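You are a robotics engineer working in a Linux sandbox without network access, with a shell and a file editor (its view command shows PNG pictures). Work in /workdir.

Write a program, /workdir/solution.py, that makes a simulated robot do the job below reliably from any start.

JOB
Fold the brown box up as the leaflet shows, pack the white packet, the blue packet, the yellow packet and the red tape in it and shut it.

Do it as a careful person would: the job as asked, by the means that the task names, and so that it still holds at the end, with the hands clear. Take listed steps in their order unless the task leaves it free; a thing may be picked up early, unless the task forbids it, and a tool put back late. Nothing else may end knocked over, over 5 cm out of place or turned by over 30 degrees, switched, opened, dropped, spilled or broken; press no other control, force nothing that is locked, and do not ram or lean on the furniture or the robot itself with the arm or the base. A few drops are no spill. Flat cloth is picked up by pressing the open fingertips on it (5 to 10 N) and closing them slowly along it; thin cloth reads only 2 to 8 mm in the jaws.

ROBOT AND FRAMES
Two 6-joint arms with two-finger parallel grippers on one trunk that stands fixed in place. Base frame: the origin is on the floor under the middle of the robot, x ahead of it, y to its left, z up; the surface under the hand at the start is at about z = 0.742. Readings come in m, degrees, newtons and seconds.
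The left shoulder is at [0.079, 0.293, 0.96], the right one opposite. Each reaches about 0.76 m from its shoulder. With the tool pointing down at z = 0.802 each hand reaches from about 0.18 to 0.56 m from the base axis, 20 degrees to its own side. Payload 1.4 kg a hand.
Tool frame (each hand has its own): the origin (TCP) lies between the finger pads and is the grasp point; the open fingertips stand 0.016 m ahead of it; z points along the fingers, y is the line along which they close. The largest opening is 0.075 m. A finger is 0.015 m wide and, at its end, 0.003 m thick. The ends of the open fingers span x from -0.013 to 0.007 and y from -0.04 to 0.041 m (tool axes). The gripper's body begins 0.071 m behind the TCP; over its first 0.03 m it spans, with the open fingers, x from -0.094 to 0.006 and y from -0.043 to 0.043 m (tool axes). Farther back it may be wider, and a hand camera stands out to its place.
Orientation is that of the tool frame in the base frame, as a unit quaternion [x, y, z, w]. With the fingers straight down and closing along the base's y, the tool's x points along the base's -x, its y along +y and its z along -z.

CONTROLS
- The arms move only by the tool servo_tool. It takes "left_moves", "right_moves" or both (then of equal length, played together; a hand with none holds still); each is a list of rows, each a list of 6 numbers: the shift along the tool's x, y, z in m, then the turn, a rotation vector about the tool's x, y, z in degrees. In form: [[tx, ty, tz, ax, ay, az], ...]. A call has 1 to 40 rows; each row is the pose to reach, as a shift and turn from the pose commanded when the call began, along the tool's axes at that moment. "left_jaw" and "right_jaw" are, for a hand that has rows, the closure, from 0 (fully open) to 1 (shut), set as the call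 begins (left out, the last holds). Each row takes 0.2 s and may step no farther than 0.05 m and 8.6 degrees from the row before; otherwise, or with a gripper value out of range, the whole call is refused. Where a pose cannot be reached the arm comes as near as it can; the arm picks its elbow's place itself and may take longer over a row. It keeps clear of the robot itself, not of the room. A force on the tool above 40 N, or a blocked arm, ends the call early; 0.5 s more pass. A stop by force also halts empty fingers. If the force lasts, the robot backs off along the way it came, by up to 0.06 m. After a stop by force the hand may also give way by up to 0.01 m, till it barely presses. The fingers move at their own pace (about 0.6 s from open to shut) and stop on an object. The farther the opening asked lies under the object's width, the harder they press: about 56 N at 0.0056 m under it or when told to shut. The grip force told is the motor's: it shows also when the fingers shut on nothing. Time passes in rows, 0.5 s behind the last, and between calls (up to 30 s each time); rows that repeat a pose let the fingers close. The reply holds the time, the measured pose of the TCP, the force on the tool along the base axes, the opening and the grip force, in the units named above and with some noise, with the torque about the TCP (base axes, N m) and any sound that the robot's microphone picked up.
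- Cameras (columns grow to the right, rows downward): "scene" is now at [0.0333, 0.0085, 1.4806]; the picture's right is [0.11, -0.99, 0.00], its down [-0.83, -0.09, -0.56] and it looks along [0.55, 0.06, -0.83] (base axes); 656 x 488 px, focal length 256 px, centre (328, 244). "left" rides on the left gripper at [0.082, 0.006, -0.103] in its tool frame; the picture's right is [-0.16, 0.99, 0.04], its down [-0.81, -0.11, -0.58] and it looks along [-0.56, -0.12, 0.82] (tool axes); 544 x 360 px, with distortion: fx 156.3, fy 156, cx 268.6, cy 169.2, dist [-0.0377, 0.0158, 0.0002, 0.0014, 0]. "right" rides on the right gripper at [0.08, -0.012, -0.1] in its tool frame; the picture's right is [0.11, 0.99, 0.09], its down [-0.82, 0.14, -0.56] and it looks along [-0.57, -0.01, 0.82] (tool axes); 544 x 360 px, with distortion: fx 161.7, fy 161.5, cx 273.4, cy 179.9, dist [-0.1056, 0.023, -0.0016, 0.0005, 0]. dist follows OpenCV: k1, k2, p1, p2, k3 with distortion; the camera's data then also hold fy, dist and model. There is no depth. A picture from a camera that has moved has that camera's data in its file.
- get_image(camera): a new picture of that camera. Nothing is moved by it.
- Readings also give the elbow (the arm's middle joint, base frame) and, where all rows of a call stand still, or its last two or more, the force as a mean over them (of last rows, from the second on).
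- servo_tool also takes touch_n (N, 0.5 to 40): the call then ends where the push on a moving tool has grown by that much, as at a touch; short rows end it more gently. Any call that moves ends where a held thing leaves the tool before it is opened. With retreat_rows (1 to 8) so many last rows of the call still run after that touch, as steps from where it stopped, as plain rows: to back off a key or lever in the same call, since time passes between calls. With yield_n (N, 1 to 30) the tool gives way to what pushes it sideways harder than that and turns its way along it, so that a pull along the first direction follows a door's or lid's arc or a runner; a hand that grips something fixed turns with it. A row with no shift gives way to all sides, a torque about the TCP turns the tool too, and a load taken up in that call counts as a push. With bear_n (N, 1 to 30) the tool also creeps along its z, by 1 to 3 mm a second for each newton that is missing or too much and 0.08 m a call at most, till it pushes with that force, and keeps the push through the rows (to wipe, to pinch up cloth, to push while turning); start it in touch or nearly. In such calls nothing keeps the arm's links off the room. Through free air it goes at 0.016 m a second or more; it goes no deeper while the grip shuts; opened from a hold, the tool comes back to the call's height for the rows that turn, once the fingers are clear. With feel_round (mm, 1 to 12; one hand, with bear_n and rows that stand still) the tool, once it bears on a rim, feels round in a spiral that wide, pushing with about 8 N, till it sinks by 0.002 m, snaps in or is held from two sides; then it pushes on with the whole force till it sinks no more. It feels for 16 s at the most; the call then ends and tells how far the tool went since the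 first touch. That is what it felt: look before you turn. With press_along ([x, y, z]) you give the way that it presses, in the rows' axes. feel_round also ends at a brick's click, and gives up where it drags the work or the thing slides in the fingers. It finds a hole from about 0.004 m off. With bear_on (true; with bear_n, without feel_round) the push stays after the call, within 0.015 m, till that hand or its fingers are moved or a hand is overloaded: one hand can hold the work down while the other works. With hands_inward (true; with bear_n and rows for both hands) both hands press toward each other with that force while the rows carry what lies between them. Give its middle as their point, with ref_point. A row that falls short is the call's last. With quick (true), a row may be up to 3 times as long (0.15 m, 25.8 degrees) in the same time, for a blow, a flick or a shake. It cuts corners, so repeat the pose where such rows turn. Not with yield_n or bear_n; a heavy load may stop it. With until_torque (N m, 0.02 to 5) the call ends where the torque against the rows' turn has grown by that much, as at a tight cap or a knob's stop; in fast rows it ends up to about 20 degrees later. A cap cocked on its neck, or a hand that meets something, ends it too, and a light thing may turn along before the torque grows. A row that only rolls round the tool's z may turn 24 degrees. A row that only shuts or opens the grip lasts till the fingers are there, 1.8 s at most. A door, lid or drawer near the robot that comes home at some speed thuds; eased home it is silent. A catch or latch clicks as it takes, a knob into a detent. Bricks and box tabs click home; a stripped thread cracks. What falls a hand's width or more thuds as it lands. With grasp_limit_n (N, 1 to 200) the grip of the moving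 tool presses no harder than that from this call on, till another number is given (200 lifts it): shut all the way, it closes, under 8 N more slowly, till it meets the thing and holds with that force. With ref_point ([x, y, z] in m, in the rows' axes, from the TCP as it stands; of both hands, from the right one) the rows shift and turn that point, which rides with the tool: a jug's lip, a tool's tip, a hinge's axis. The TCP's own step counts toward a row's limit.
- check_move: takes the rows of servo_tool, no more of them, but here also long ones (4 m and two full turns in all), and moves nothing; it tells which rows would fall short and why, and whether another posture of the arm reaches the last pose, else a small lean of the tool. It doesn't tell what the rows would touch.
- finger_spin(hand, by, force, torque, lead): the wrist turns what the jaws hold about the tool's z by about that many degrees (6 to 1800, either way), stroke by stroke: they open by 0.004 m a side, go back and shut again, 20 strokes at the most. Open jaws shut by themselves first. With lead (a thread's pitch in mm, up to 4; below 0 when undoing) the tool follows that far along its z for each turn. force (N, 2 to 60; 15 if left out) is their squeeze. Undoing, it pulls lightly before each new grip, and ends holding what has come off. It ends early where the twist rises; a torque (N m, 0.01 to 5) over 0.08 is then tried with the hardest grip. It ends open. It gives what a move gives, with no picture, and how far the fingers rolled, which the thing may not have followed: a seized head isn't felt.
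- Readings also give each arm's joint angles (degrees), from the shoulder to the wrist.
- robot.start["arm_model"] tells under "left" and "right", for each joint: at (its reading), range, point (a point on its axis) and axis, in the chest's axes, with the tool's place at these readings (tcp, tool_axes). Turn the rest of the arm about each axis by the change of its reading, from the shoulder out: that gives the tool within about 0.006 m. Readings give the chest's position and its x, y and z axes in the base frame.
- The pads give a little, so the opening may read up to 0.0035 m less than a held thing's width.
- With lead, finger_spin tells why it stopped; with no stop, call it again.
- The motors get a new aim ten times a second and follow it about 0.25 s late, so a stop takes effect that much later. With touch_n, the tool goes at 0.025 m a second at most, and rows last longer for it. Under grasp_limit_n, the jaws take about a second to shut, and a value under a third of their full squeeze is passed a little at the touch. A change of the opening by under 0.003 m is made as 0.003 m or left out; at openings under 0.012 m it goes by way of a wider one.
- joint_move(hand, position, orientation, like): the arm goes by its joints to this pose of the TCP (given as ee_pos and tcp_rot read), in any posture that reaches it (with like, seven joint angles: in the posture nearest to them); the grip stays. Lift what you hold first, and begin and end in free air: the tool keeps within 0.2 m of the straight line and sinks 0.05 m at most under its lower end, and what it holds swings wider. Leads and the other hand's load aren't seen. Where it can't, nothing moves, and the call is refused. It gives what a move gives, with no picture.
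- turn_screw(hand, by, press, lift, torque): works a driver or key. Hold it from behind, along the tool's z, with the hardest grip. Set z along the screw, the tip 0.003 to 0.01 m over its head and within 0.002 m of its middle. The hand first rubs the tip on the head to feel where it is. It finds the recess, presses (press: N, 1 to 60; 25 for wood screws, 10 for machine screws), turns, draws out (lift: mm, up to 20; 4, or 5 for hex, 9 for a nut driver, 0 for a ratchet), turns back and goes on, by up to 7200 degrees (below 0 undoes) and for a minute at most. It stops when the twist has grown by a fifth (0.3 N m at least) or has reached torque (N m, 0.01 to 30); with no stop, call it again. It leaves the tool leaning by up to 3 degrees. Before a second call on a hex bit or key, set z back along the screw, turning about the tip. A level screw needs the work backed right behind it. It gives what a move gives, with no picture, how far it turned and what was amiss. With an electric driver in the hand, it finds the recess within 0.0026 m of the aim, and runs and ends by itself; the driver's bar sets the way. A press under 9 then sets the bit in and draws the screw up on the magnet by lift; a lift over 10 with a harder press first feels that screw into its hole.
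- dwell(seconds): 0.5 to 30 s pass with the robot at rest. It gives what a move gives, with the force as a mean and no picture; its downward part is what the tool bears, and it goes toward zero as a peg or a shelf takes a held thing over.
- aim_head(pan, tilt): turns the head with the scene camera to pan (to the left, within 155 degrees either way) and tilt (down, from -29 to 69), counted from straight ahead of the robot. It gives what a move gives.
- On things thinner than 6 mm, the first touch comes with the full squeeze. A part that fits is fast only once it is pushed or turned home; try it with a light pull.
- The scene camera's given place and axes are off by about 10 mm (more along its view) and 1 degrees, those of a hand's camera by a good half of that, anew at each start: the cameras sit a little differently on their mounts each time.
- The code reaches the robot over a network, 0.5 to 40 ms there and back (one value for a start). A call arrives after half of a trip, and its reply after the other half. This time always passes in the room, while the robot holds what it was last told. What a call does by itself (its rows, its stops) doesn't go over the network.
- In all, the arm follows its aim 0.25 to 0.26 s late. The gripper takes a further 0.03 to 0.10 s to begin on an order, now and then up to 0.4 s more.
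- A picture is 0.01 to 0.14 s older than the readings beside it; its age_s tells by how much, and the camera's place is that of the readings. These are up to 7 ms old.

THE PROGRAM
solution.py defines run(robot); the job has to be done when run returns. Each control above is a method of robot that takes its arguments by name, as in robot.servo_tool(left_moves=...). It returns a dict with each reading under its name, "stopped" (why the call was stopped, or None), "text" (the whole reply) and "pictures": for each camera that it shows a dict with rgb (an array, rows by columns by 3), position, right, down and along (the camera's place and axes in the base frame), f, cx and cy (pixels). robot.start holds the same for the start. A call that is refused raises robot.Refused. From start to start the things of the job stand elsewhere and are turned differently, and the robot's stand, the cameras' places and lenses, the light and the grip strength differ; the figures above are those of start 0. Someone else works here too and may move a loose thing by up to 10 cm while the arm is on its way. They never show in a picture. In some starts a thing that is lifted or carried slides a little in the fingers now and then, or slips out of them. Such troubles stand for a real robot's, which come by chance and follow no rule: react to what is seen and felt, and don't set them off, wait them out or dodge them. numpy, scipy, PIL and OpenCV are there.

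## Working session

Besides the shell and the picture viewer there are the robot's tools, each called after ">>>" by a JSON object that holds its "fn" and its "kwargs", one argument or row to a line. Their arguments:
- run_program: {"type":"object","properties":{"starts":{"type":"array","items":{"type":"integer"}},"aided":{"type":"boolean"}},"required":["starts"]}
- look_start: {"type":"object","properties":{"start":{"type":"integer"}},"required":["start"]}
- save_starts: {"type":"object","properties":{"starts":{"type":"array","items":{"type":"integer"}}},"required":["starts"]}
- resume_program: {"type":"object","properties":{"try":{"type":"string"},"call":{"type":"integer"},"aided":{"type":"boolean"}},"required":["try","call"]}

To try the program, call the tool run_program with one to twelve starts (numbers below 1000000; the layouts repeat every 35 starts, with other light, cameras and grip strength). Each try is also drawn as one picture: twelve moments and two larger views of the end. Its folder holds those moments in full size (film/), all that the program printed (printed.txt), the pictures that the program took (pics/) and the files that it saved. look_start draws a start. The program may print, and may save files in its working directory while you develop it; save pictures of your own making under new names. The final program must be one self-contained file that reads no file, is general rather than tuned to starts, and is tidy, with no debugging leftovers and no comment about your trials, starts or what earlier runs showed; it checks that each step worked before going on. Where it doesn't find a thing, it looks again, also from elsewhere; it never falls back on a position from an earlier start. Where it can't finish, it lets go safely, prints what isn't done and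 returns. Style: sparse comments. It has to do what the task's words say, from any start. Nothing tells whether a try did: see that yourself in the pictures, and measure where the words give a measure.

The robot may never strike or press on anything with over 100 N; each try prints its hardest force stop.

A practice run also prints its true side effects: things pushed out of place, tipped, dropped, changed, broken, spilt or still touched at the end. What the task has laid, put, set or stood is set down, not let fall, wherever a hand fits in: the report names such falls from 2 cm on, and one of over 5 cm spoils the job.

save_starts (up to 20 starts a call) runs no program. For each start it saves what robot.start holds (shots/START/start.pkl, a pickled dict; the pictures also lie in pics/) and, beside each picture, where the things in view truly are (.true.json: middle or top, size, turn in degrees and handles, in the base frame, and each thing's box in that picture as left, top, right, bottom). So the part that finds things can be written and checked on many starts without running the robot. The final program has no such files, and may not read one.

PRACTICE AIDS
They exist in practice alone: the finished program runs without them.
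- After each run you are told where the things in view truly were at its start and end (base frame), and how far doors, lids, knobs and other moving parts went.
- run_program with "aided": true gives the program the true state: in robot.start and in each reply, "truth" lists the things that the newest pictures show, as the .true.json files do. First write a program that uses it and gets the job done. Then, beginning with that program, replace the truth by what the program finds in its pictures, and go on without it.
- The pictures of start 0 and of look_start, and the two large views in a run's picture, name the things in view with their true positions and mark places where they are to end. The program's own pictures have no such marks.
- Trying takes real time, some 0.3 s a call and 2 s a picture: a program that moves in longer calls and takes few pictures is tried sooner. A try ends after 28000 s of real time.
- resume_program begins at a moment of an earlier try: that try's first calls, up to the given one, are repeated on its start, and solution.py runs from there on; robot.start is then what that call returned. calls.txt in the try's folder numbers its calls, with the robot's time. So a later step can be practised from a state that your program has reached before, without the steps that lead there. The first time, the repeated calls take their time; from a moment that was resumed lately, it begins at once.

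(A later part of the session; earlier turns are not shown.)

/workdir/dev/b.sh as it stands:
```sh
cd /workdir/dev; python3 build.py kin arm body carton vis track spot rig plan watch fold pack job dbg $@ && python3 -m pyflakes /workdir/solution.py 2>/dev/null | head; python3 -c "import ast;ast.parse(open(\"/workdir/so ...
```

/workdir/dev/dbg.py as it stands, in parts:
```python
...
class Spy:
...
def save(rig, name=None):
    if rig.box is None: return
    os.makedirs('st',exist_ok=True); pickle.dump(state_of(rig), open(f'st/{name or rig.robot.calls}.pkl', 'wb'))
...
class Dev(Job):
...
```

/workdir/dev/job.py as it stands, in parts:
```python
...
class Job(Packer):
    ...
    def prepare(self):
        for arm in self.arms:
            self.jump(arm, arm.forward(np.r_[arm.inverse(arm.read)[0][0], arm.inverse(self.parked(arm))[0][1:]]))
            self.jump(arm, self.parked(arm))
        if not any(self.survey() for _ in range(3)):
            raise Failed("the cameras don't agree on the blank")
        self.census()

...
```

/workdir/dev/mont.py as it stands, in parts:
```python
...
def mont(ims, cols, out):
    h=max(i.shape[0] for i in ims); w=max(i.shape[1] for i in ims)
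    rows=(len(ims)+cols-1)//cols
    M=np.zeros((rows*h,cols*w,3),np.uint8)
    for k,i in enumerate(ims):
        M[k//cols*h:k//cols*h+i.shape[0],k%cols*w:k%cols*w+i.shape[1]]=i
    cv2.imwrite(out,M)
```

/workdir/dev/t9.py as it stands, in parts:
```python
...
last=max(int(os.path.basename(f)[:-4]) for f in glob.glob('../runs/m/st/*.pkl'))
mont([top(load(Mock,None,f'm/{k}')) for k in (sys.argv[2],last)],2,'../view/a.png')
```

```bash
cd /workdir/dev; cat watch.py; cat mont.py
```

```text
from plan import *

# ---------------------------------------------------------------- looking

INSIDE = np.array([[-70, -68], [70, 76]])  # mm of the floor that the wings and the flap leave free
STANDING = {"front wall": 90, "wall top": 90, "inner wall": 90}
LOCKED = dict.fromkeys([*STANDING, "left side", "right side", "left front ear", "right front ear"], 90)


class Watcher(Planner):
    def __init__(self, robot):
        super().__init__(robot)
        self.box, self.table, self.head_sees = None, None, True
        self.things, self.tints, self.lenses, self.unsettled = {}, {}, {}, set()

    def packed(self, thing):
        local = apply(invert(self.box.pose), thing.cloud)[:, :2] / MM
        return np.all(local > INSIDE[0] - 9) and np.all(local < INSIDE[1] + 9)

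    def place(self, box):
        """Takes the box to be elsewhere, with what is in it."""
        motion = box.pose @ invert(self.box.pose)
        self.things = {name: thing.moved(motion) if self.packed(thing) else thing for name, thing in self.things.items()}
        self.box = box

    def vantages(self, arm, points, region, low, high):
        """Free poses in a region, with their postures, from which a hand's camera sees most of some points."""
        random, cloud = np.random.default_rng(0), np.vstack([self.clutter(), self.box.cloud()])
        others = [self.shape(self.other(arm), self.parked(self.other(arm)), 0.075)]
        for tries in range(8000):
            place = apply(region, random.uniform(low, high))
            heading = np.degrees(np.arctan2(*(place - arm.points[0])[1::-1]))
            pitch, lean, roll = random.uniform([-55, -40, -95], [15, 40, 95])
            pose = frame(place, turn(heading * UP) @ turn(pitch * EY) @ turn(lean * EX) @ turn(roll * UP) @ DOWN)
            seen = apply(invert(pose @ arm.bracket), points)
            x, y = (seen[:, :2] / np.maximum(seen[:, 2:], 1e-3)).T
            if np.mean((np.abs(x) < 1.5) & (y > -0.95) & (y < np.where(np.abs(x) > 0.9, 0.8, 0))) > 0.62 - tries / 50000:
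                angles, margin = arm.inverse(pose)
                if margin > 6 and arm.steadiness(angles) > 0.15 and self.room(arm, angles, 0.075, cloud, cloud, others) > 1.3:
                    yield angles, pose

    def survey_poses(self, arm):
        """Poses that show the blank to the hand's camera with the joints set as differently as may be."""
        edge = apply(self.box.pose, rim(OUTLINE, 15)[0] * MM)
        found = list(islice(self.vantages(arm, edge, self.box.pose, [-0.1, -0.3, 0.09], [0.18, 0.3, 0.18]), 80))
        chosen = found[:1]
        while len(chosen) < min(7, len(found)):
            chosen.append(max(found, key=lambda f: min(np.linalg.norm((f[0] - c[0]) / [20, 25, 30, 25, 25, 60]) for c in chosen)))
        return [pose for _, pose in sorted(chosen, key=lambda c: c[0][5])]

    def find_table(self, view):
        near = self.box.pose @ frame([-0.22, 0.08, -CARD / 2 * MM], turn(180 * UP))
        leaflet = seek(view, 5 * np.log(view.rgb.min(2) + 10), LEAFLET, near, (150, 280, 39), STAND)
        table = seek(view, 3 * np.log(view.rgb.sum(2) + 30), TABLE, leaflet @ frame([-0.355, 0, 0]), (30, 30, 3))
        log('table', six(table), six(invert(table) @ leaflet))  #D
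        self.furnish(table, leaflet)

    def furnish(self, table, leaflet):
        """Sets up what the arms keep clear of: the leaflet and whatever may stand beyond the table's ends."""
        self.table = table
        self.leaflet = apply(leaflet @ STAND, corners(np.linspace(-210, 210, 29), np.linspace(0, 307, 21), [0]) * MM)
        low = corners(range(-150, 500, 20), (435, 455, 480, 505, 540, 580, 630, 690), [0])
        low[:, 2] = np.clip(low[:, 1] - 425, 15, 80)
        tall = apply(STAND, corners(np.linspace(-210, 210, 15), np.linspace(0, 330, 14), [0])) + [275, 700, 0]
        beyond = np.vstack([low[(low[:, 0] < 300) | (low[:, 1] < 500)], tall]) * MM
        self.beyond = apply(table, np.vstack([beyond, beyond * [1, -1, 1]]))

    def outlooks(self):
        """Pictures of the whole table: first by the head's camera, then by the hands'."""
        for pan, tilt in ((-15, 60), (5, 55), (-30, 52)):
            self.robot.aim_head(pan=pan, tilt=tilt)
            yield self.look()
        for arm, y, heading in ((self.right, -0.18, -10), (self.left, -0.03, -30), (self.right, -0.28, -30)):
            self.jump(arm, frame([0.38, y, 1.04], turn(heading * UP) @ turn(-28 * EY) @ DOWN))
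            view = self.look(arm)
            self.jump(arm, self.parked(arm))
            yield view

    def find_blank(self):
        for view in self.outlooks():
            warmth = 15 * (view.rgb[..., 0] - view.rgb[..., 2]) / (view.rgb.sum(2) + 30)
            box = seek(view, warmth, OUTLINE, frame([0.45, 0, 0.7435], turn(180 * UP)), (300, 480, 180))
            if trace_blank(view, box, (8, 5, 3, 2) if view.arm else (5, 3, 2)):
                self.box = Carton(box)
                self.find_table(view)
                return view
        raise Failed("the box's blank is not in sight")

    def survey(self):
        """Finds the blank and uses it as a target to calibrate the arms and cameras. Tells whether that worked."""
        views, box = [self.find_blank()], self.box.pose
        self.head_sees = views[0].arm is None
        for arm in self.arms:
            for pose in self.survey_poses(arm):
                with suppress(NoWay, Setback):
                    self.travel(arm, Stance(pose, 0.075))
                    views.append(self.look(arm))
            self.park(arm)
        if self.head_sees:
            views.append(self.look())
        for reaches in ((30, 25, 16, 10, 6, 3, 2), (12, 6, 3, 2, 2)):
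            traced = [(view, trace) for view in views if (trace := trace_blank(view, box, reaches if view.arm else (5, 3, 2)))]
            if len(traced) < 6 or sum(view.arm is None for view, _ in traced) < 2 * self.head_sees:
                return False
            self.head, box, misses = calibrate(self.arms, box, traced)
            for _ in range(3):
                if np.abs(misses).max() > 3.5:
                    worst = traced[np.abs(misses).max(1).argmax()][0].arm
                    fewer = [traced[:k] + traced[k + 1:] for k, (view, _) in enumerate(traced) if view.arm is worst]
                    traced = min(fewer, key=lambda rest: np.abs(calibrate(self.arms, box, rest)[2]).sum())
                    self.head, box, misses = calibrate(self.arms, box, traced)
            for view in views:
                view.pose = view.placed(self.head)
        self.box = Carton(box)
        self.find_table(views[0])
        for arm in self.arms:
            arm.goal = arm.pose
        for camera in {view.camera for view in views}:
            own = [view for view in views if view.camera == camera]
            self.tints[camera], self.lenses[camera] = tints(own, self.box, self.table), min(own, key=lambda view: view.hidden.sum())
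        log('survey', len(traced), np.abs(misses).max(1), box[:3, 3] * 1000, turn_vector(box[:3, :3]))  #D
        counts = [sum(view.arm is arm for view, _ in traced) for arm in (None, *self.arms)]
        return np.abs(misses).max() < 5 and np.all(np.greater_equal(counts, (2 * self.head_sees, 3, 3)))

    def evidence(self, arm=None):
        view = self.look(arm)
        return Evidence(view, self.table, self.tints[view.camera])

    def peek(self, points, merit, earlier):
        """Looks at some points from the best new place, if any has merit."""
        found, middle = [], frame(points.mean(0))
        for arm in self.arms:
            view, ready = copy(self.lenses[arm.name]), self.out(arm)
            for _, pose in islice(self.vantages(arm, points, middle, [-0.17, -0.17, 0.06], [0.1, 0.17, 0.17]), 80):
                view.pose = pose @ arm.bracket @ arm.mount
                novelty = min([0.15] + [gap(view.pose, each.view.pose)[0] for each in earlier]) / 0.15
                found.append((merit(view) * novelty * (1 + ready), arm, pose))
        for worth, arm, pose in sorted(found, key=lambda entry: -entry[0])[:5]:
            if worth > 0.02:
                with suppress(NoWay, Setback):
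                    self.park(self.other(arm))
                    self.travel(arm, Stance(pose, 0.075))
                    return [self.evidence(arm)]
        return []

    def overview(self, earlier=()):
        """Looks at the whole box: by the head's camera if that is of use, else by a hand's."""
        if self.head_sees:
            return [self.evidence()]
        return self.peek(self.box.cloud()[::30], lambda view: np.mean(edges(view, self.box)[2] > 0), earlier)

    def watch(self, angles=(), still=False, fixed=()):
        """Sees how the box and the things are now. The angles are those expected of the creases just worked on; the fixed ones are known."""
        angles, fixed = dict(angles), dict(fixed)
        if self.clicks and self.box.bent(angles).angles["inner wall"] > 60:
            fixed.update(LOCKED)
        expected = self.box.bent({**angles, **fixed})
        names = [name for name, panel in PANELS.items()
                 if name not in fixed and (name in angles or "ear" in name and angles.get(panel.parent, 0) > 80)]
        evidence = [self.evidence(arm) for arm in self.arms if self.out(arm) and not arm.push.any()]
        if self.head_sees or not still:
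            evidence += self.overview(evidence)
        if not evidence:
            return set()
        for peeks in range(4):
            fit = Fit(evidence, expected).run(names, fixed)
            if fit.agreed < 0.62:
                fit = max(fit, Fit(evidence, expected).roam().run(names, fixed), key=lambda each: each.score(each.box))
            unsure = sorted((name for name in fit.leads if fit.doubt(name) > 4.5 + 1.5 * peeks), key=fit.doubt)
            self.watched(fit, evidence, expected, names, fixed, unsure)  #D
            self.place(fit.box)
            if still or peeks == 3 or fit.agreed > 0.62 and len(evidence) > 1 and not unsure:
                break
            if unsure and fit.agreed > 0.62:
                more = self.peek(self.box.cloud(unsure)[::8],
                                 lambda view: sum(sharpness(view, self.box, name) ** 0.5 for name in unsure) ** 2, evidence)
            else:
                more = self.peek(self.box.cloud(["floor"])[::8], lambda view: edges(view, self.box)[2].mean(), evidence)
            if not more:
                break
            evidence += more
        if fit.agreed < 0.4 and not still:
            raise Failed("the box is not to be seen as it should be")
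        return self.spot(self.sightings(evidence), self.things)

    def sightings(self, evidence):
        return [Sighting(each, self.table, self.box, [self.leaflet] + [self.box.cloud([name]) for name in PANELS]) for each in evidence]

    def spot(self, sightings, names, tumbled=False):
        """Finds things, first where they were. Gives the names of those that are seen."""
        def plain(find):
            here = self.table @ frame(find.place * [1, 1, 0])
            taken = any(gap(here, other.pose)[0] < 0.022 for other in self.things.values() if other is not thing)
            return find.shown >= 0.5 and find.colour >= 0.1 and not taken

        free = cdist(apply(self.table, GRID.reshape(-1, 3))[:, :2], self.leaflet[::2, :2]).min(1).reshape(GRID.shape[:2]) > 0.025
        seen = set()
        for name in names:
            thing, finds = self.things.get(name), []
            if thing:
                place = six(invert(self.table) @ thing.pose)[[0, 1, 5]] * [MM, MM, 1]
                finds = [(locate(sightings, thing, place, (6, 3, 1.5)), 0.45)]
                if finds[0][0].shown < 0.5 and self.packed(thing) and not tumbled:
                    continue
                finds[0][0].colour += 2 * max(finds[0][0].fit - 0.45, 0)
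            if not thing or finds[0][0].fit < 0.8:
                faces = [np.take(SIZES[name], order) for order in ((0, 1, 2), (0, 2, 1), (1, 2, 0))[:3 if tumbled else 1]]
                places = [*likely_places(sightings, name, free), *(find.place for find, _ in finds)]
                least = 0.8 if thing and finds[0][0].shown < 0.5 else 0.62
                finds += [(locate(sightings, Thing(name, np.eye(4), size), place), least) for size in faces for place in places]
            find, least = max(finds, key=lambda entry: (plain(entry[0]), entry[0].fit - entry[1]))
            if find.fit > least and plain(find):
                seen.add(name)
                now = Thing(name, self.table @ frame(find.place * [1, 1, 0], turn(find.place[2] * UP)), find.size)
                if PANELS["floor"].outside(apply(invert(self.box.pose), now.pose[:3, 3]) / MM) < 0:
                    now = now.moved(frame(CARD * MM * UP))
                if not thing or find.shown > 1.8 or np.any(np.greater(gap(thing.pose, now.pose), (0.005, 8))):
                    self.things[name] = now
            self.spotted(name, find, name in seen)  #D
        return seen

    def census(self):
        """Looks for all the things, if need be from several places. Gives the names of those that are not found."""
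        def merit(view):
            local = apply(invert(view.pose), points)
            steepness = (view.pose[2, 3] - self.table[2, 3]) / np.linalg.norm(local, axis=1)
            return np.mean(view.shows(local) * (sample(view.hidden, view.pixels(local)) == 0) * steepness ** 2)

        self.park(*self.arms)
        sightings = self.sightings(self.overview())
        missing = set(SIZES) - self.spot(sightings, SIZES)
        places = [self.things[name].pose for name in self.things if name in missing]
        for place in places + [self.box.pose] + [self.table @ frame(place) for place in corners((0.1, 0.28), (0.3, 0, -0.25), [0])]:
            if not missing:
                break
            points = apply(place, corners((-0.05, 0, 0.05), (-0.05, 0, 0.05), [0.02]))
            sightings += self.sightings(self.peek(points, merit, sightings))
            missing -= self.spot(sightings, missing, True)
        return missing
import sys, cv2, numpy as np
def mont(ims, cols, out):
    h=max(i.shape[0] for i in ims); w=max(i.shape[1] for i in ims)
    rows=(len(ims)+cols-1)//cols
    M=np.zeros((rows*h,cols*w,3),np.uint8)
    for k,i in enumerate(ims):
        M[k//cols*h:k//cols*h+i.shape[0],k%cols*w:k%cols*w+i.shape[1]]=i
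    cv2.imwrite(out,M)
```

```bash
cd /workdir/dev; rm -f ../view/a.png; ls ../runs/131_start786/pics | grep scene.png | tail -24 | tr '\n' ' '; python3 - <<'E'
from mont import *
import glob
fs=sorted(glob.glob('../runs/131_start786/pics/*scene.png'))[-20:]
ims=[]
for f in fs:
    im=cv2.imread(f)[120:440,130:470].copy(); cv2.putText(im,f.split('/')[-1][:3],(2,14),0,.5,(0,255,255)); ims.append(im)
mont(ims,5,'../view/a.png')
E
```

```text
495_scene.png 511_scene.png 525_scene.png 544_scene.png 561_scene.png 570_scene.png 584_scene.png 602_scene.png 617_scene.png 632_scene.png 649_scene.png 663_scene.png 667_scene.png 681_scene.png 684_scene.png 698_scene.png 706_scene.png 710_scene.png 723_scene.png 727_scene.png 741_scene.png 745_scene.png 765_scene.png 767_scene.png 
```

View /workdir/view/a.png

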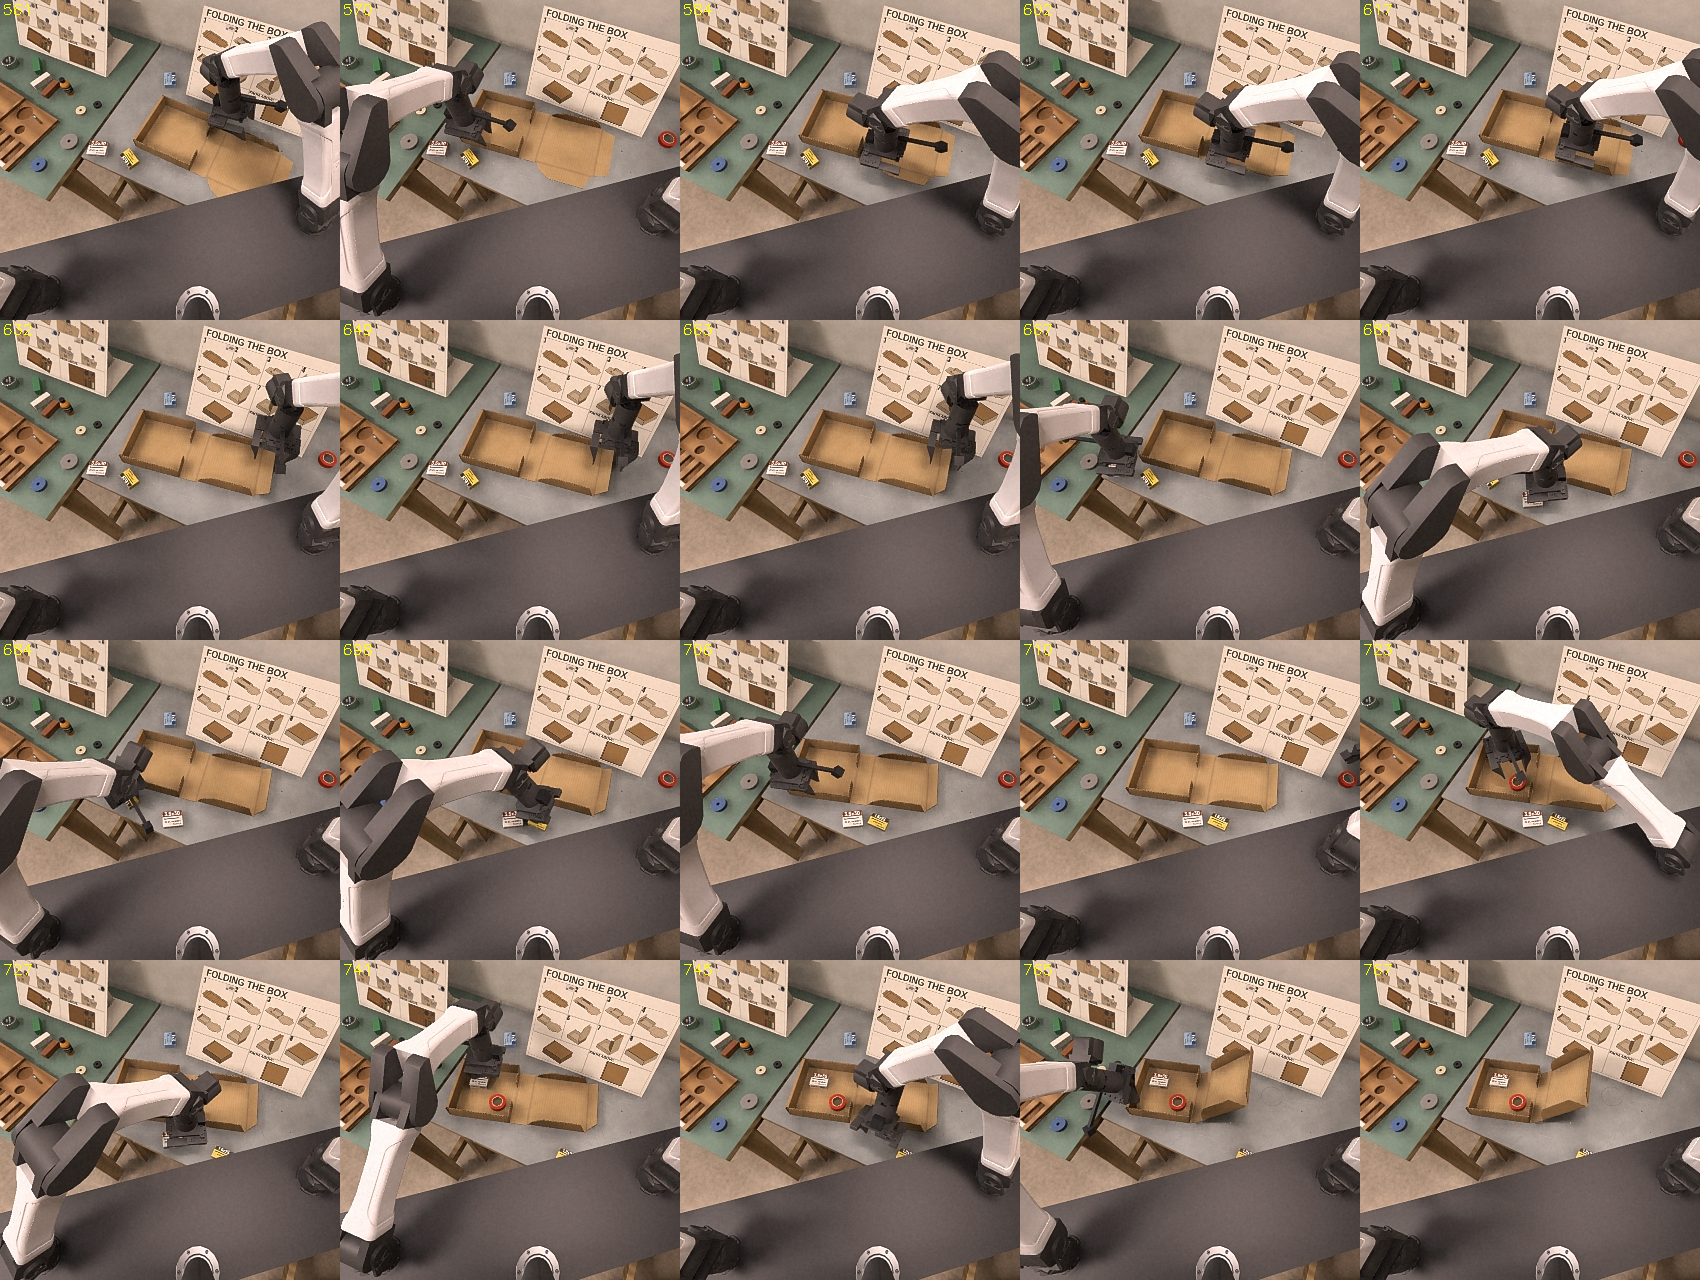

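```bash
cd /workdir/dev; rm -f ../view/a.png; python3 - <<'E'
from mont import *
import glob
fs=['744_right','771_left','773_left','775_left','777_left','780_right','783_right','786_right','788_right']
ims=[]
for f in fs:
    im=cv2.imread(f'../runs/131_start786/pics/{f}.png'); cv2.putText(im,f,(2,14),0,.5,(0,255,255)); ims.append(im)
mont(ims,3,'../view/a.png')
E
cat spot.py
```

```text
from track import *

# ---------------------------------------------------------------- finding the things

# The colours of each thing's body and printed band against the table's: red over green, green over blue, brightness.
PRINTS = {"white packet": ((0.04, 0.02, 0.48), (0.19, 0.06, 0.12)), "blue packet": ((-0.17, -0.15, 0.22), (-0.17, -0.22, -0.05)),
          "yellow packet": ((0.17, 0.72, 0.15), (0.09, 0.1, -0.2)), "red tape": ((0.95, 0.08, -0.3), (0.95, 0.08, -0.3))}
COLOUR_STEPS = np.float32([0.06, 0.07, 0.12])
GRID = corners(range(0, 480, 6), range(-402, 438, 6), [15]).reshape(80, 140, 3) * MM


def off_hue(colours, hue):
    """How far colours are from a hue, which may be paler or stronger."""
    (x, y), (u, v) = np.moveaxis(colours[..., :2], -1, 0), np.moveaxis(hue[..., :2], -1, 0)
    share = np.clip((x * u + y * v) / (u * u + v * v), 0.65, 1.6)
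    return (x - share * u) ** 2 + (y - share * v) ** 2


class Sighting:
    """What a picture says of the things that lie on the table or in the box."""

    def __init__(self, evidence, table, box, tall):
        view = self.view = evidence.view
        self.evidence, self.seen, self.card = evidence, invert(view.pose) @ table, (evidence.tint[1] - evidence.tint[0]) / COLOUR_STEPS[:2]
        for points in tall:
            view.hide(apply(invert(view.pose), points[points[:, 2] > table[2, 3] + 0.022]), 1)
        hues, clipped = chroma(view.rgb) - evidence.tint[0], view.rgb > 250
        hues[(hues < 0) & clipped[..., :2] | (hues > 0) & clipped[..., 1:]] = 0
        colours = np.float32(np.dstack([hues, np.log(view.rgb.sum(2) + 18)]) / COLOUR_STEPS)
        self.colours = [np.dstack([cv2.GaussianBlur(colours, (0, 0), k / 2), ndimage.morphological_gradient(colours[..., 2], 2 * k + 1)])
                        for k in (1, 2, 3, 4)]
        self.masks = np.dstack([view.hidden, cv2.erode(silhouette(view, box_borders(view, box)), np.ones((5, 5)))])
        colours, on_card, ground = self.at(GRID, 0)
        ground &= on_card | (np.hypot(colours[..., 0], colours[..., 1]) < 1)
        ground &= ndimage.morphological_gradient(colours[..., 2], 3) < 1.5
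        self.light = ndimage.gaussian_filter(ground * colours[..., 2], 6) / ndimage.gaussian_filter(ground + 1e-6, 6)

    def at(self, points, blur):
        """The colours at points of the table's frame, whether card is behind them, and whether they are in sight."""
        local = np.float32(points) @ np.float32(self.seen[:3, :3].T) + np.float32(self.seen[:3, 3])
        pixels = self.view.pixels(local)
        masks = sample(self.masks, pixels) > 0
        return sample(self.colours[blur], pixels), masks[..., 1], self.view.shows(local, 1) & ~masks[..., 0]

    def likeness(self, name, points, wanted, light, blur=0):
        """From -1 where points look like the ground or another thing to 1 where they have the wanted colours."""
        colours, on_card, shown = self.at(points, blur)
        colours[..., 2] -= light
        wanted = wanted / COLOUR_STEPS
        rivals = [self.card] + [PRINTS[other][0] / COLOUR_STEPS for other in PRINTS if other not in (name, "white packet")]
        ground = np.min([off_hue(colours, hue) for hue in rivals] + [np.sum(colours[..., :3] ** 2, -1) + 99 * on_card], 0)
        miss = off_hue(colours, wanted) + np.fmax(np.abs(colours[..., 2] - wanted[..., 2]) - 2 - 2 * on_card, 0) ** 2
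        return (ground - miss) / (ground + miss + 2) * shown, np.tanh(colours[..., 3] / 3) * shown, shown

    def scores(self, thing, places):
        """For each of the places (x, y, turn): how well the thing fits, how its body's colour does, and how much of that shows."""
        eye = invert(self.seen)[:3, 3] - [*places[:, :2].mean(0), 0]
        scale = self.view.focal[0] * MM / np.linalg.norm(eye)
        cell = np.argmin(np.linalg.norm(GRID[..., :2] - places[:, :2].mean(0), axis=2))
        spins = Rotation.from_rotvec(places[:, 2:] * UP, degrees=True).as_matrix().transpose(0, 2, 1)
        origins = (places * [1, 1, 0])[:, None]

        (body, band), height = np.array(PRINTS[thing.name]), thing.size[2] * MM * UP
        edge, ways = rim(thing.outline, 6.9)
        outward = np.cross(ways, UP)
        top = np.vstack([edge - 3 * outward, edge[::2] - 8 * outward[::2] if thing.round else edge[::2] * [0.6, 0.45, 0]])
        banded = (top[:, 1] > 0.14 * thing.size[1]) & (thing.size[2] < 25) & (not thing.round)
        border = corners(np.linspace(-0.42, 0.42, 8) * thing.size[0], 0.14 * thing.size[1] + np.array([-1.5, 2]), [0])
        top, edge, border = (points * MM @ spins + origins for points in (top, edge, border))
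        ways, outward = ways @ spins, outward @ spins
        facing = (outward @ unit(eye) > 0.08)[..., None]

        like = partial(self.likeness, thing.name, light=self.light.flat[cell], blur=min(int(2.5 * scale), 3))
        printed, busy, shown = like(top + height, np.where(banded[:, None], band, body))
        sides, around = (like(points, body * [1, 1, np.nan])
                         for points in (edge + height / 2, edge + height * ~facing + (3 + 1 / scale) * MM * outward))
        fits = printed @ np.where(banded, 0.6, 1) + (busy - 0.5 * shown) @ banded
        fits += 0.5 * (sides[0] * facing[..., 0] - np.maximum(around[0], around[1]) + 0.3 * around[2]).sum(1)
        colours, _, clear = self.at(border + height, 0)
        fits += 1.5 * banded.any() * (np.tanh((colours[:, ::2, 2] - colours[:, 1::2, 2]) / 2 - 0.3) * clear[:, ::2] * clear[:, 1::2]).sum(1)
        for weight, points in ((1, edge + height), (0.6 * facing[..., 0], edge)):
            pixels, ahead = (self.view.pixels(apply(self.seen, points + shift * ways)) for shift in (0, MM))
            fits -= (weight * (self.evidence.across(pixels, unit(ahead - pixels)) + 0.15) * self.at(points, 0)[2]).sum(1)
        return np.array([fits / len(banded), printed[:, ~banded].mean(1), shown.mean(1)]) * np.clip(5 * scale * unit(eye)[2] - 0.4, 0, 3)


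def locate(sightings, thing, place, widths=(13, 6, 3, 1.5)):
    """The best place near a given one: how well it fits, how plainly it is seen and how like the thing it is coloured."""
    wide = widths[0] > 6
    shifts = np.linspace(-widths[0], widths[0], 5 + 2 * wide) * MM
    places = place + corners(shifts, shifts, [0] if thing.round else range(0, 360, 15) if wide else shifts * 1800)
    fits, colours, shown = sum(sighting.scores(thing, places) for sighting in sightings)
    if len(widths) == 1:
        k = np.argmax(fits)
        return SimpleNamespace(place=places[k], size=thing.size, fit=fits[k] / (shown[k] + 0.2), shown=shown[k], colour=colours[k] / (shown[k] + 0.2))
    sectors = (places[:, 2] - place[2] + 40) // 90
    starts = [places[np.argmax(np.where(sectors == sector, fits, -99))] for sector in set(sectors)]
    return max((locate(sightings, thing, start, widths[1:]) for start in starts), key=lambda found: found.fit * found.shown ** 0.5)


def likely_places(sightings, name, free):
    """The places where the pictures show most of a thing's colour."""
    likeness = sum(np.maximum(each.likeness(name, GRID, PRINTS[name][0], each.light)[0], -0.3) for each in sightings)
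    likeness = ndimage.gaussian_filter(likeness, 2.8) - ndimage.gaussian_filter(likeness, 7) / 2
    peaks = np.where((likeness == ndimage.maximum_filter(likeness, 7)) & free, likeness, -9)
    return GRID.reshape(-1, 3)[np.argsort(-peaks, None)[:3]] * [1, 1, 0]
```

View /workdir/view/a.png

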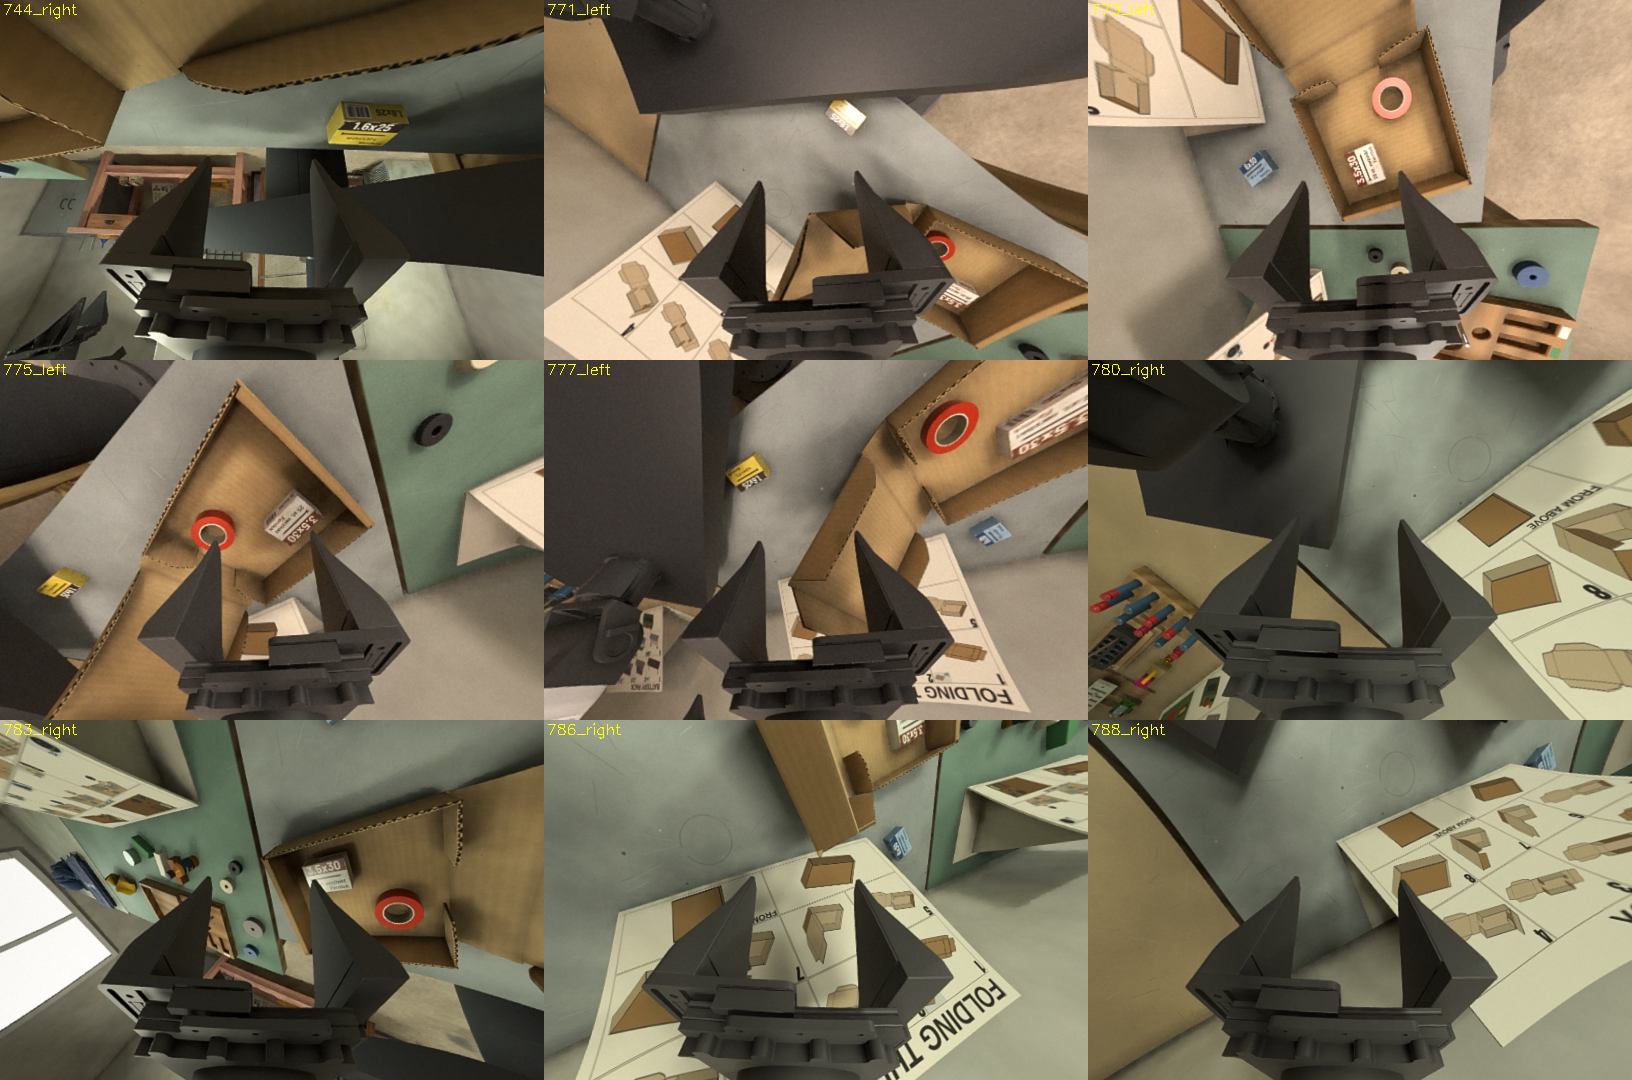

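```bash
cd /workdir/dev; rm -f ../view/a.png; ls ../runs/131_start803/pics | grep scene.png | tail -40 | tr '\n' ' '; python3 - <<'E'
from mont import *
import glob
fs=sorted(glob.glob('../runs/131_start803/pics/*scene.png'),key=lambda f:int(f.split('/')[-1].split('_')[0]))[-48::2]
ims=[]
for f in fs:
    im=cv2.imread(f)[120:330,180:440].copy(); cv2.putText(im,f.split('/')[-1].split('_')[0],(2,14),0,.5,(0,255,255)); ims.append(im)
mont(ims,6,'../view/a.png')
E
```

```text
775_scene.png 789_scene.png 791_scene.png 795_scene.png 800_scene.png 802_scene.png 807_scene.png 817_scene.png 819_scene.png 823_scene.png 835_scene.png 837_scene.png 844_scene.png 849_scene.png 851_scene.png 855_scene.png 865_scene.png 870_scene.png 872_scene.png 878_scene.png 888_scene.png 893_scene.png 895_scene.png 901_scene.png 912_scene.png 917_scene.png 919_scene.png 924_scene.png 934_scene.png 939_scene.png 941_scene.png 946_scene.png 957_scene.png 962_scene.png 964_scene.png 969_scene.png 980_scene.png 985_scene.png 987_scene.png 992_scene.png 
```

View /workdir/view/a.png

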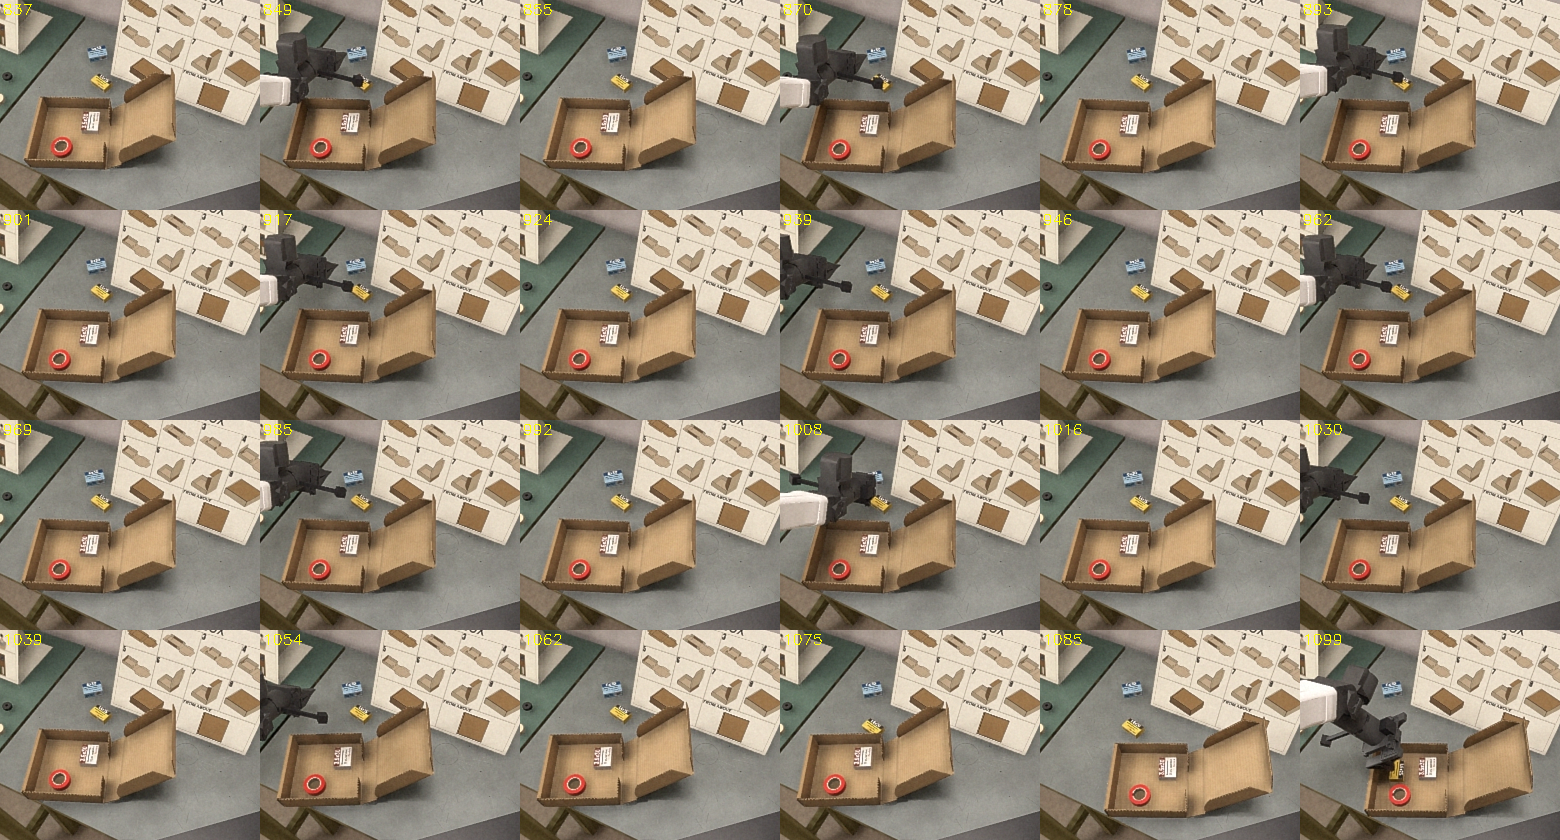

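```bash
cd /workdir/dev; cat aided.py; cat x2.py; cat > x9.py <<'E'
from aided import *
def run(robot):
    s=Dev(Spy(robot)); s.prepare(); save(s,'cal')
E
bash b.sh aided x9; grep -n "get_image" ../runs/131_start803/calls.txt | awk -F: '$1>770 && $1<850' | tr '\n' ' '; cat rig.py
```

```text
from dbg import *
QUIET=('tilt','press','close','start','squeeze','stand','pinched','dragged','break','over','lift')
def guarded(rig,f):
    try: f()
    except Exception as e: rig.ended(e)
    else: log('DONE',rig.robot.calls,rig.robot.time)
    save(rig)
def resumed(robot,cls=Dev):
    name=open('/workdir/dev/resume.txt').read().split()
    for n in name:
        rig=load(cls,robot,n); rig.quiet=(); rig.snaps=()
        if all(np.linalg.norm((a.read@invert(TIP))[:3,3]-robot.start[a.name+'_ee_pos'])<.0015 for a in rig.arms) and n.split('/')[0][3:]==os.path.basename(os.getcwd())[3:] or len(name)==1: return rig
from aided import *
def run(robot):
    rig=Dev(Spy(robot)); rig.quiet=QUIET
    guarded(rig,rig.work)
771:771 1694.1 s get_image 773:773 1701.0 s get_image 776:776 1708.5 s get_image 777:777 1708.5 s get_image 788:788 1727.8 s get_image 789:789 1727.9 s get_image 791:791 1732.8 s get_image 797:797 1749.4 s get_image 798:798 1749.5 s get_image 802:802 1754.8 s get_image 803:803 1754.8 s get_image 805:805 1761.5 s get_image 807:807 1768.7 s get_image 809:809 1775.6 s get_image 818:818 1793.5 s get_image 819:819 1793.5 s get_image 823:823 1798.8 s get_image 824:824 1798.8 s get_image 826:826 1805.6 s get_image 829:829 1818.5 s get_image 832:832 1828.5 s get_image 841:841 1846.9 s get_image 842:842 1846.9 s get_image 846:846 1852.2 s get_image 847:847 1852.2 s get_image 849:849 1858.9 s get_image from spot import *

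# ---------------------------------------------------------------- robot

SEEN_FINGER = np.array([[3, 0, 0], [-4, 0, 0], [3, 3, 0], [-4, 3, 0], [8, 0, -70], [8, 34, -70],
                        [-35, 0, -70], [-35, 28, -70], [5, 5, -90], [-60, 0, -90]]) * MM
SEEN_PALM = corners((-94, 8), (-48, 48), (-85, -125)) * MM
PLATE = corners((-0.06, 0.125), (-0.405, 0.405), [0.893])


class Rig:
    def __init__(self, robot):
        self.robot = robot
        start = robot.start
        self.arms = [Arm(name, start["arm_model"][name], start["chest position"]) for name in ("left", "right")]
        self.left, self.right = self.arms
        self.head, self.clicks = np.eye(4), 0
        self.note(start)
        for arm in self.arms:
            arm.aim = arm.goal = arm.read
            arm.bracket = invert(arm.read) @ View(start["pictures"][arm.name]).given

    def note(self, reply):
        for arm in self.arms:
            axes = Rotation.from_quat(reply[arm.name + "_tcp_rot"]).as_matrix()
            arm.read = frame(reply[arm.name + "_ee_pos"], axes) @ TIP
            arm.opening = reply[arm.name + "_opening"]
            arm.force = np.array(reply[arm.name + "_wrist_force"])  #D
        return self.hear(reply)

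    def hear(self, reply):
        self.clicks += sum(line.count("click") for line in reply["text"].splitlines() if line.startswith("heard"))
        return reply

    def dwell(self, seconds):
        self.note(self.robot.dwell(seconds=seconds))

    def shape(self, arm, pose, opening):
        angles = arm.solve(pose)[0]
        return Shape(arm, angles, opening, arm.base(angles))

    def look(self, arm=None):
        name = arm.name if arm else "scene"
        view = View(self.hear(self.robot.get_image(camera=name))["pictures"][name])
        if arm:
            angles = arm.inverse(view.given @ invert(arm.bracket))[0]
            view.arm, view.angles = arm, angles + arm.sag(angles) - SAG * arm.torques(angles, arm.push)
        view.pose = view.placed(self.head)
        view.hide(apply(invert(view.pose), PLATE))
        for other in self.arms:
            if other is arm:
                finger = SEEN_FINGER + EY * arm.opening / 2
                for body in (SEEN_PALM, finger, finger * [1, -1, 1]):
                    view.hide(apply(invert(arm.bracket @ arm.mount), body))
            else:
                for body in self.shape(other, other.pose, other.opening).bodies():
                    view.hide(apply(invert(view.pose), body))
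        return view

    def jump(self, arm, pose):
        tcp = arm.forward(arm.motors(pose)[0]) @ invert(TIP)
        try:
            self.note(self.robot.joint_move(hand=arm.name, position=tcp[:3, 3].tolist(),
                                            orientation=Rotation.from_matrix(tcp[:3, :3]).as_quat().tolist()))
        except self.robot.Refused:
            arm.aim, arm.goal = arm.read, arm.pose
            raise Setback(f"the {arm.name} arm doesn't get to its place")
        arm.aim, arm.goal = tcp @ TIP, pose

    def send(self, rows, jaws=None, **options):
        """Plays rows of motor-side poses."""
        count = max(len(r) for r in rows.values())
        rows = {arm: r + [r[-1]] * (count - len(r)) for arm, r in rows.items()}
        for first in range(0, count, 40):
            call = dict(options)
            for arm, poses in rows.items():
                steps = [TIP @ invert(arm.aim) @ pose @ invert(TIP) for pose in poses[first:first + 40]]
                call[arm.name + "_moves"] = [[*map(float, s[:3, 3]), *map(float, turn_vector(s[:3, :3]))] for s in steps]
                if jaws and arm in jaws:
                    call[arm.name + "_jaw"] = float(np.clip(1 - jaws[arm] / 0.075, 0, 1))
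            reply = self.note(self.robot.servo_tool(**call))
            short = reply["stopped"] or "out of reach" in reply["text"]
            for arm, poses in rows.items():
                arm.aim = poses[first:first + 40][-1]
            for arm in self.arms if reply["stopped"] else rows if short else ():
                arm.aim, arm.goal, arm.push = arm.read, arm.pose, np.zeros(6)
            self.robot.moved(self, {a: p[first:first + 40] for a, p in rows.items()}, reply)  #D
            if short:
                break
        return reply

    def move(self, paths, speed=0.08, jaws=None, wait=0, **options):
        """Moves the fingertips in straight lines. A path's entry is a pose, or a pose with the force to push with."""
        paths = {arm: [(arm.goal, arm.push)] + [w if isinstance(w, tuple) else (w, np.zeros(6))
                                                for w in (p if isinstance(p, list) else [p])] for arm, p in paths.items()}
        rows, last = {arm: [] for arm in paths}, {arm: arm.motors(arm.goal)[0] for arm in paths}
        for k in range(1, max(map(len, paths.values()))):
            legs = {arm: (*p[min(k - 1, len(p) - 1)], *p[min(k, len(p) - 1)]) for arm, p in paths.items()}
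            count = int(1 + max(max(gap(a, b)[0] / (0.2 * speed), gap(a, b)[1] / 7 + np.linalg.norm(f - g) / 4)
                                for a, f, b, g in legs.values()))
            for arm, (a, f, b, g) in legs.items():
                for share in np.arange(1, count + 1) / count:
                    arm.goal, arm.push = blend(a, b, share), f + share * (g - f)
                    angles, give = arm.motors(arm.goal, arm.push)
                    arm.lead, last[arm] = np.clip(arm.lead + 2 * (angles - last[arm]), -FRICTION, FRICTION), angles
                    rows[arm].append(arm.forward(angles + give + arm.lead))
        return self.send({arm: r + r[-1:] * wait for arm, r in rows.items()}, jaws, **options)

    def swing(self, arm, pose, route=(), opening=None):
        """Moves by the joints, through the postures of a route. Near the table the hand sinks only slowly."""
        stops = [arm.inverse(arm.aim)[0], *(angles - arm.offsets for angles in route), arm.motors(pose)[0]]
        arm.goal, arm.push, arm.lead = pose, np.zeros(6), np.clip(stops[-1] - stops[-2], -FRICTION, FRICTION)
        stops[-1], rows = stops[-1] + arm.lead, []
        for a, b in zip(stops, stops[1:]):
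            for count in range(1, 200):
                poses = [arm.forward(angles) for angles in np.linspace(a, b, count + 1)]
                if all(np.all(np.less(gap(p, q), (0.035, 8))) and min(p[2, 3], 0.9) - q[2, 3] < 0.013 for p, q in zip(poses, poses[1:])):
                    break
            rows += poses[1:] + poses[-1:]
        return self.send({arm: rows}, None if opening is None else {arm: opening})

    def settle(self, arm, pose, within=0.001, tries=3):
        for _ in range(tries):
            miss = pose[:3, 3] - arm.pose[:3, 3]
            if np.linalg.norm(miss) < within:
                break
            self.move({arm: frame(miss) @ arm.goal}, wait=1)

    def parked(self, arm):
        side = 1 if arm is self.left else -1
        return frame([0.2, 0.52 * side, 1.0], turn(UP * 55 * side) @ turn(-7 * EY) @ DOWN)

    def out(self, arm):
        return gap(arm.goal, self.parked(arm))[0] > 0.02
```

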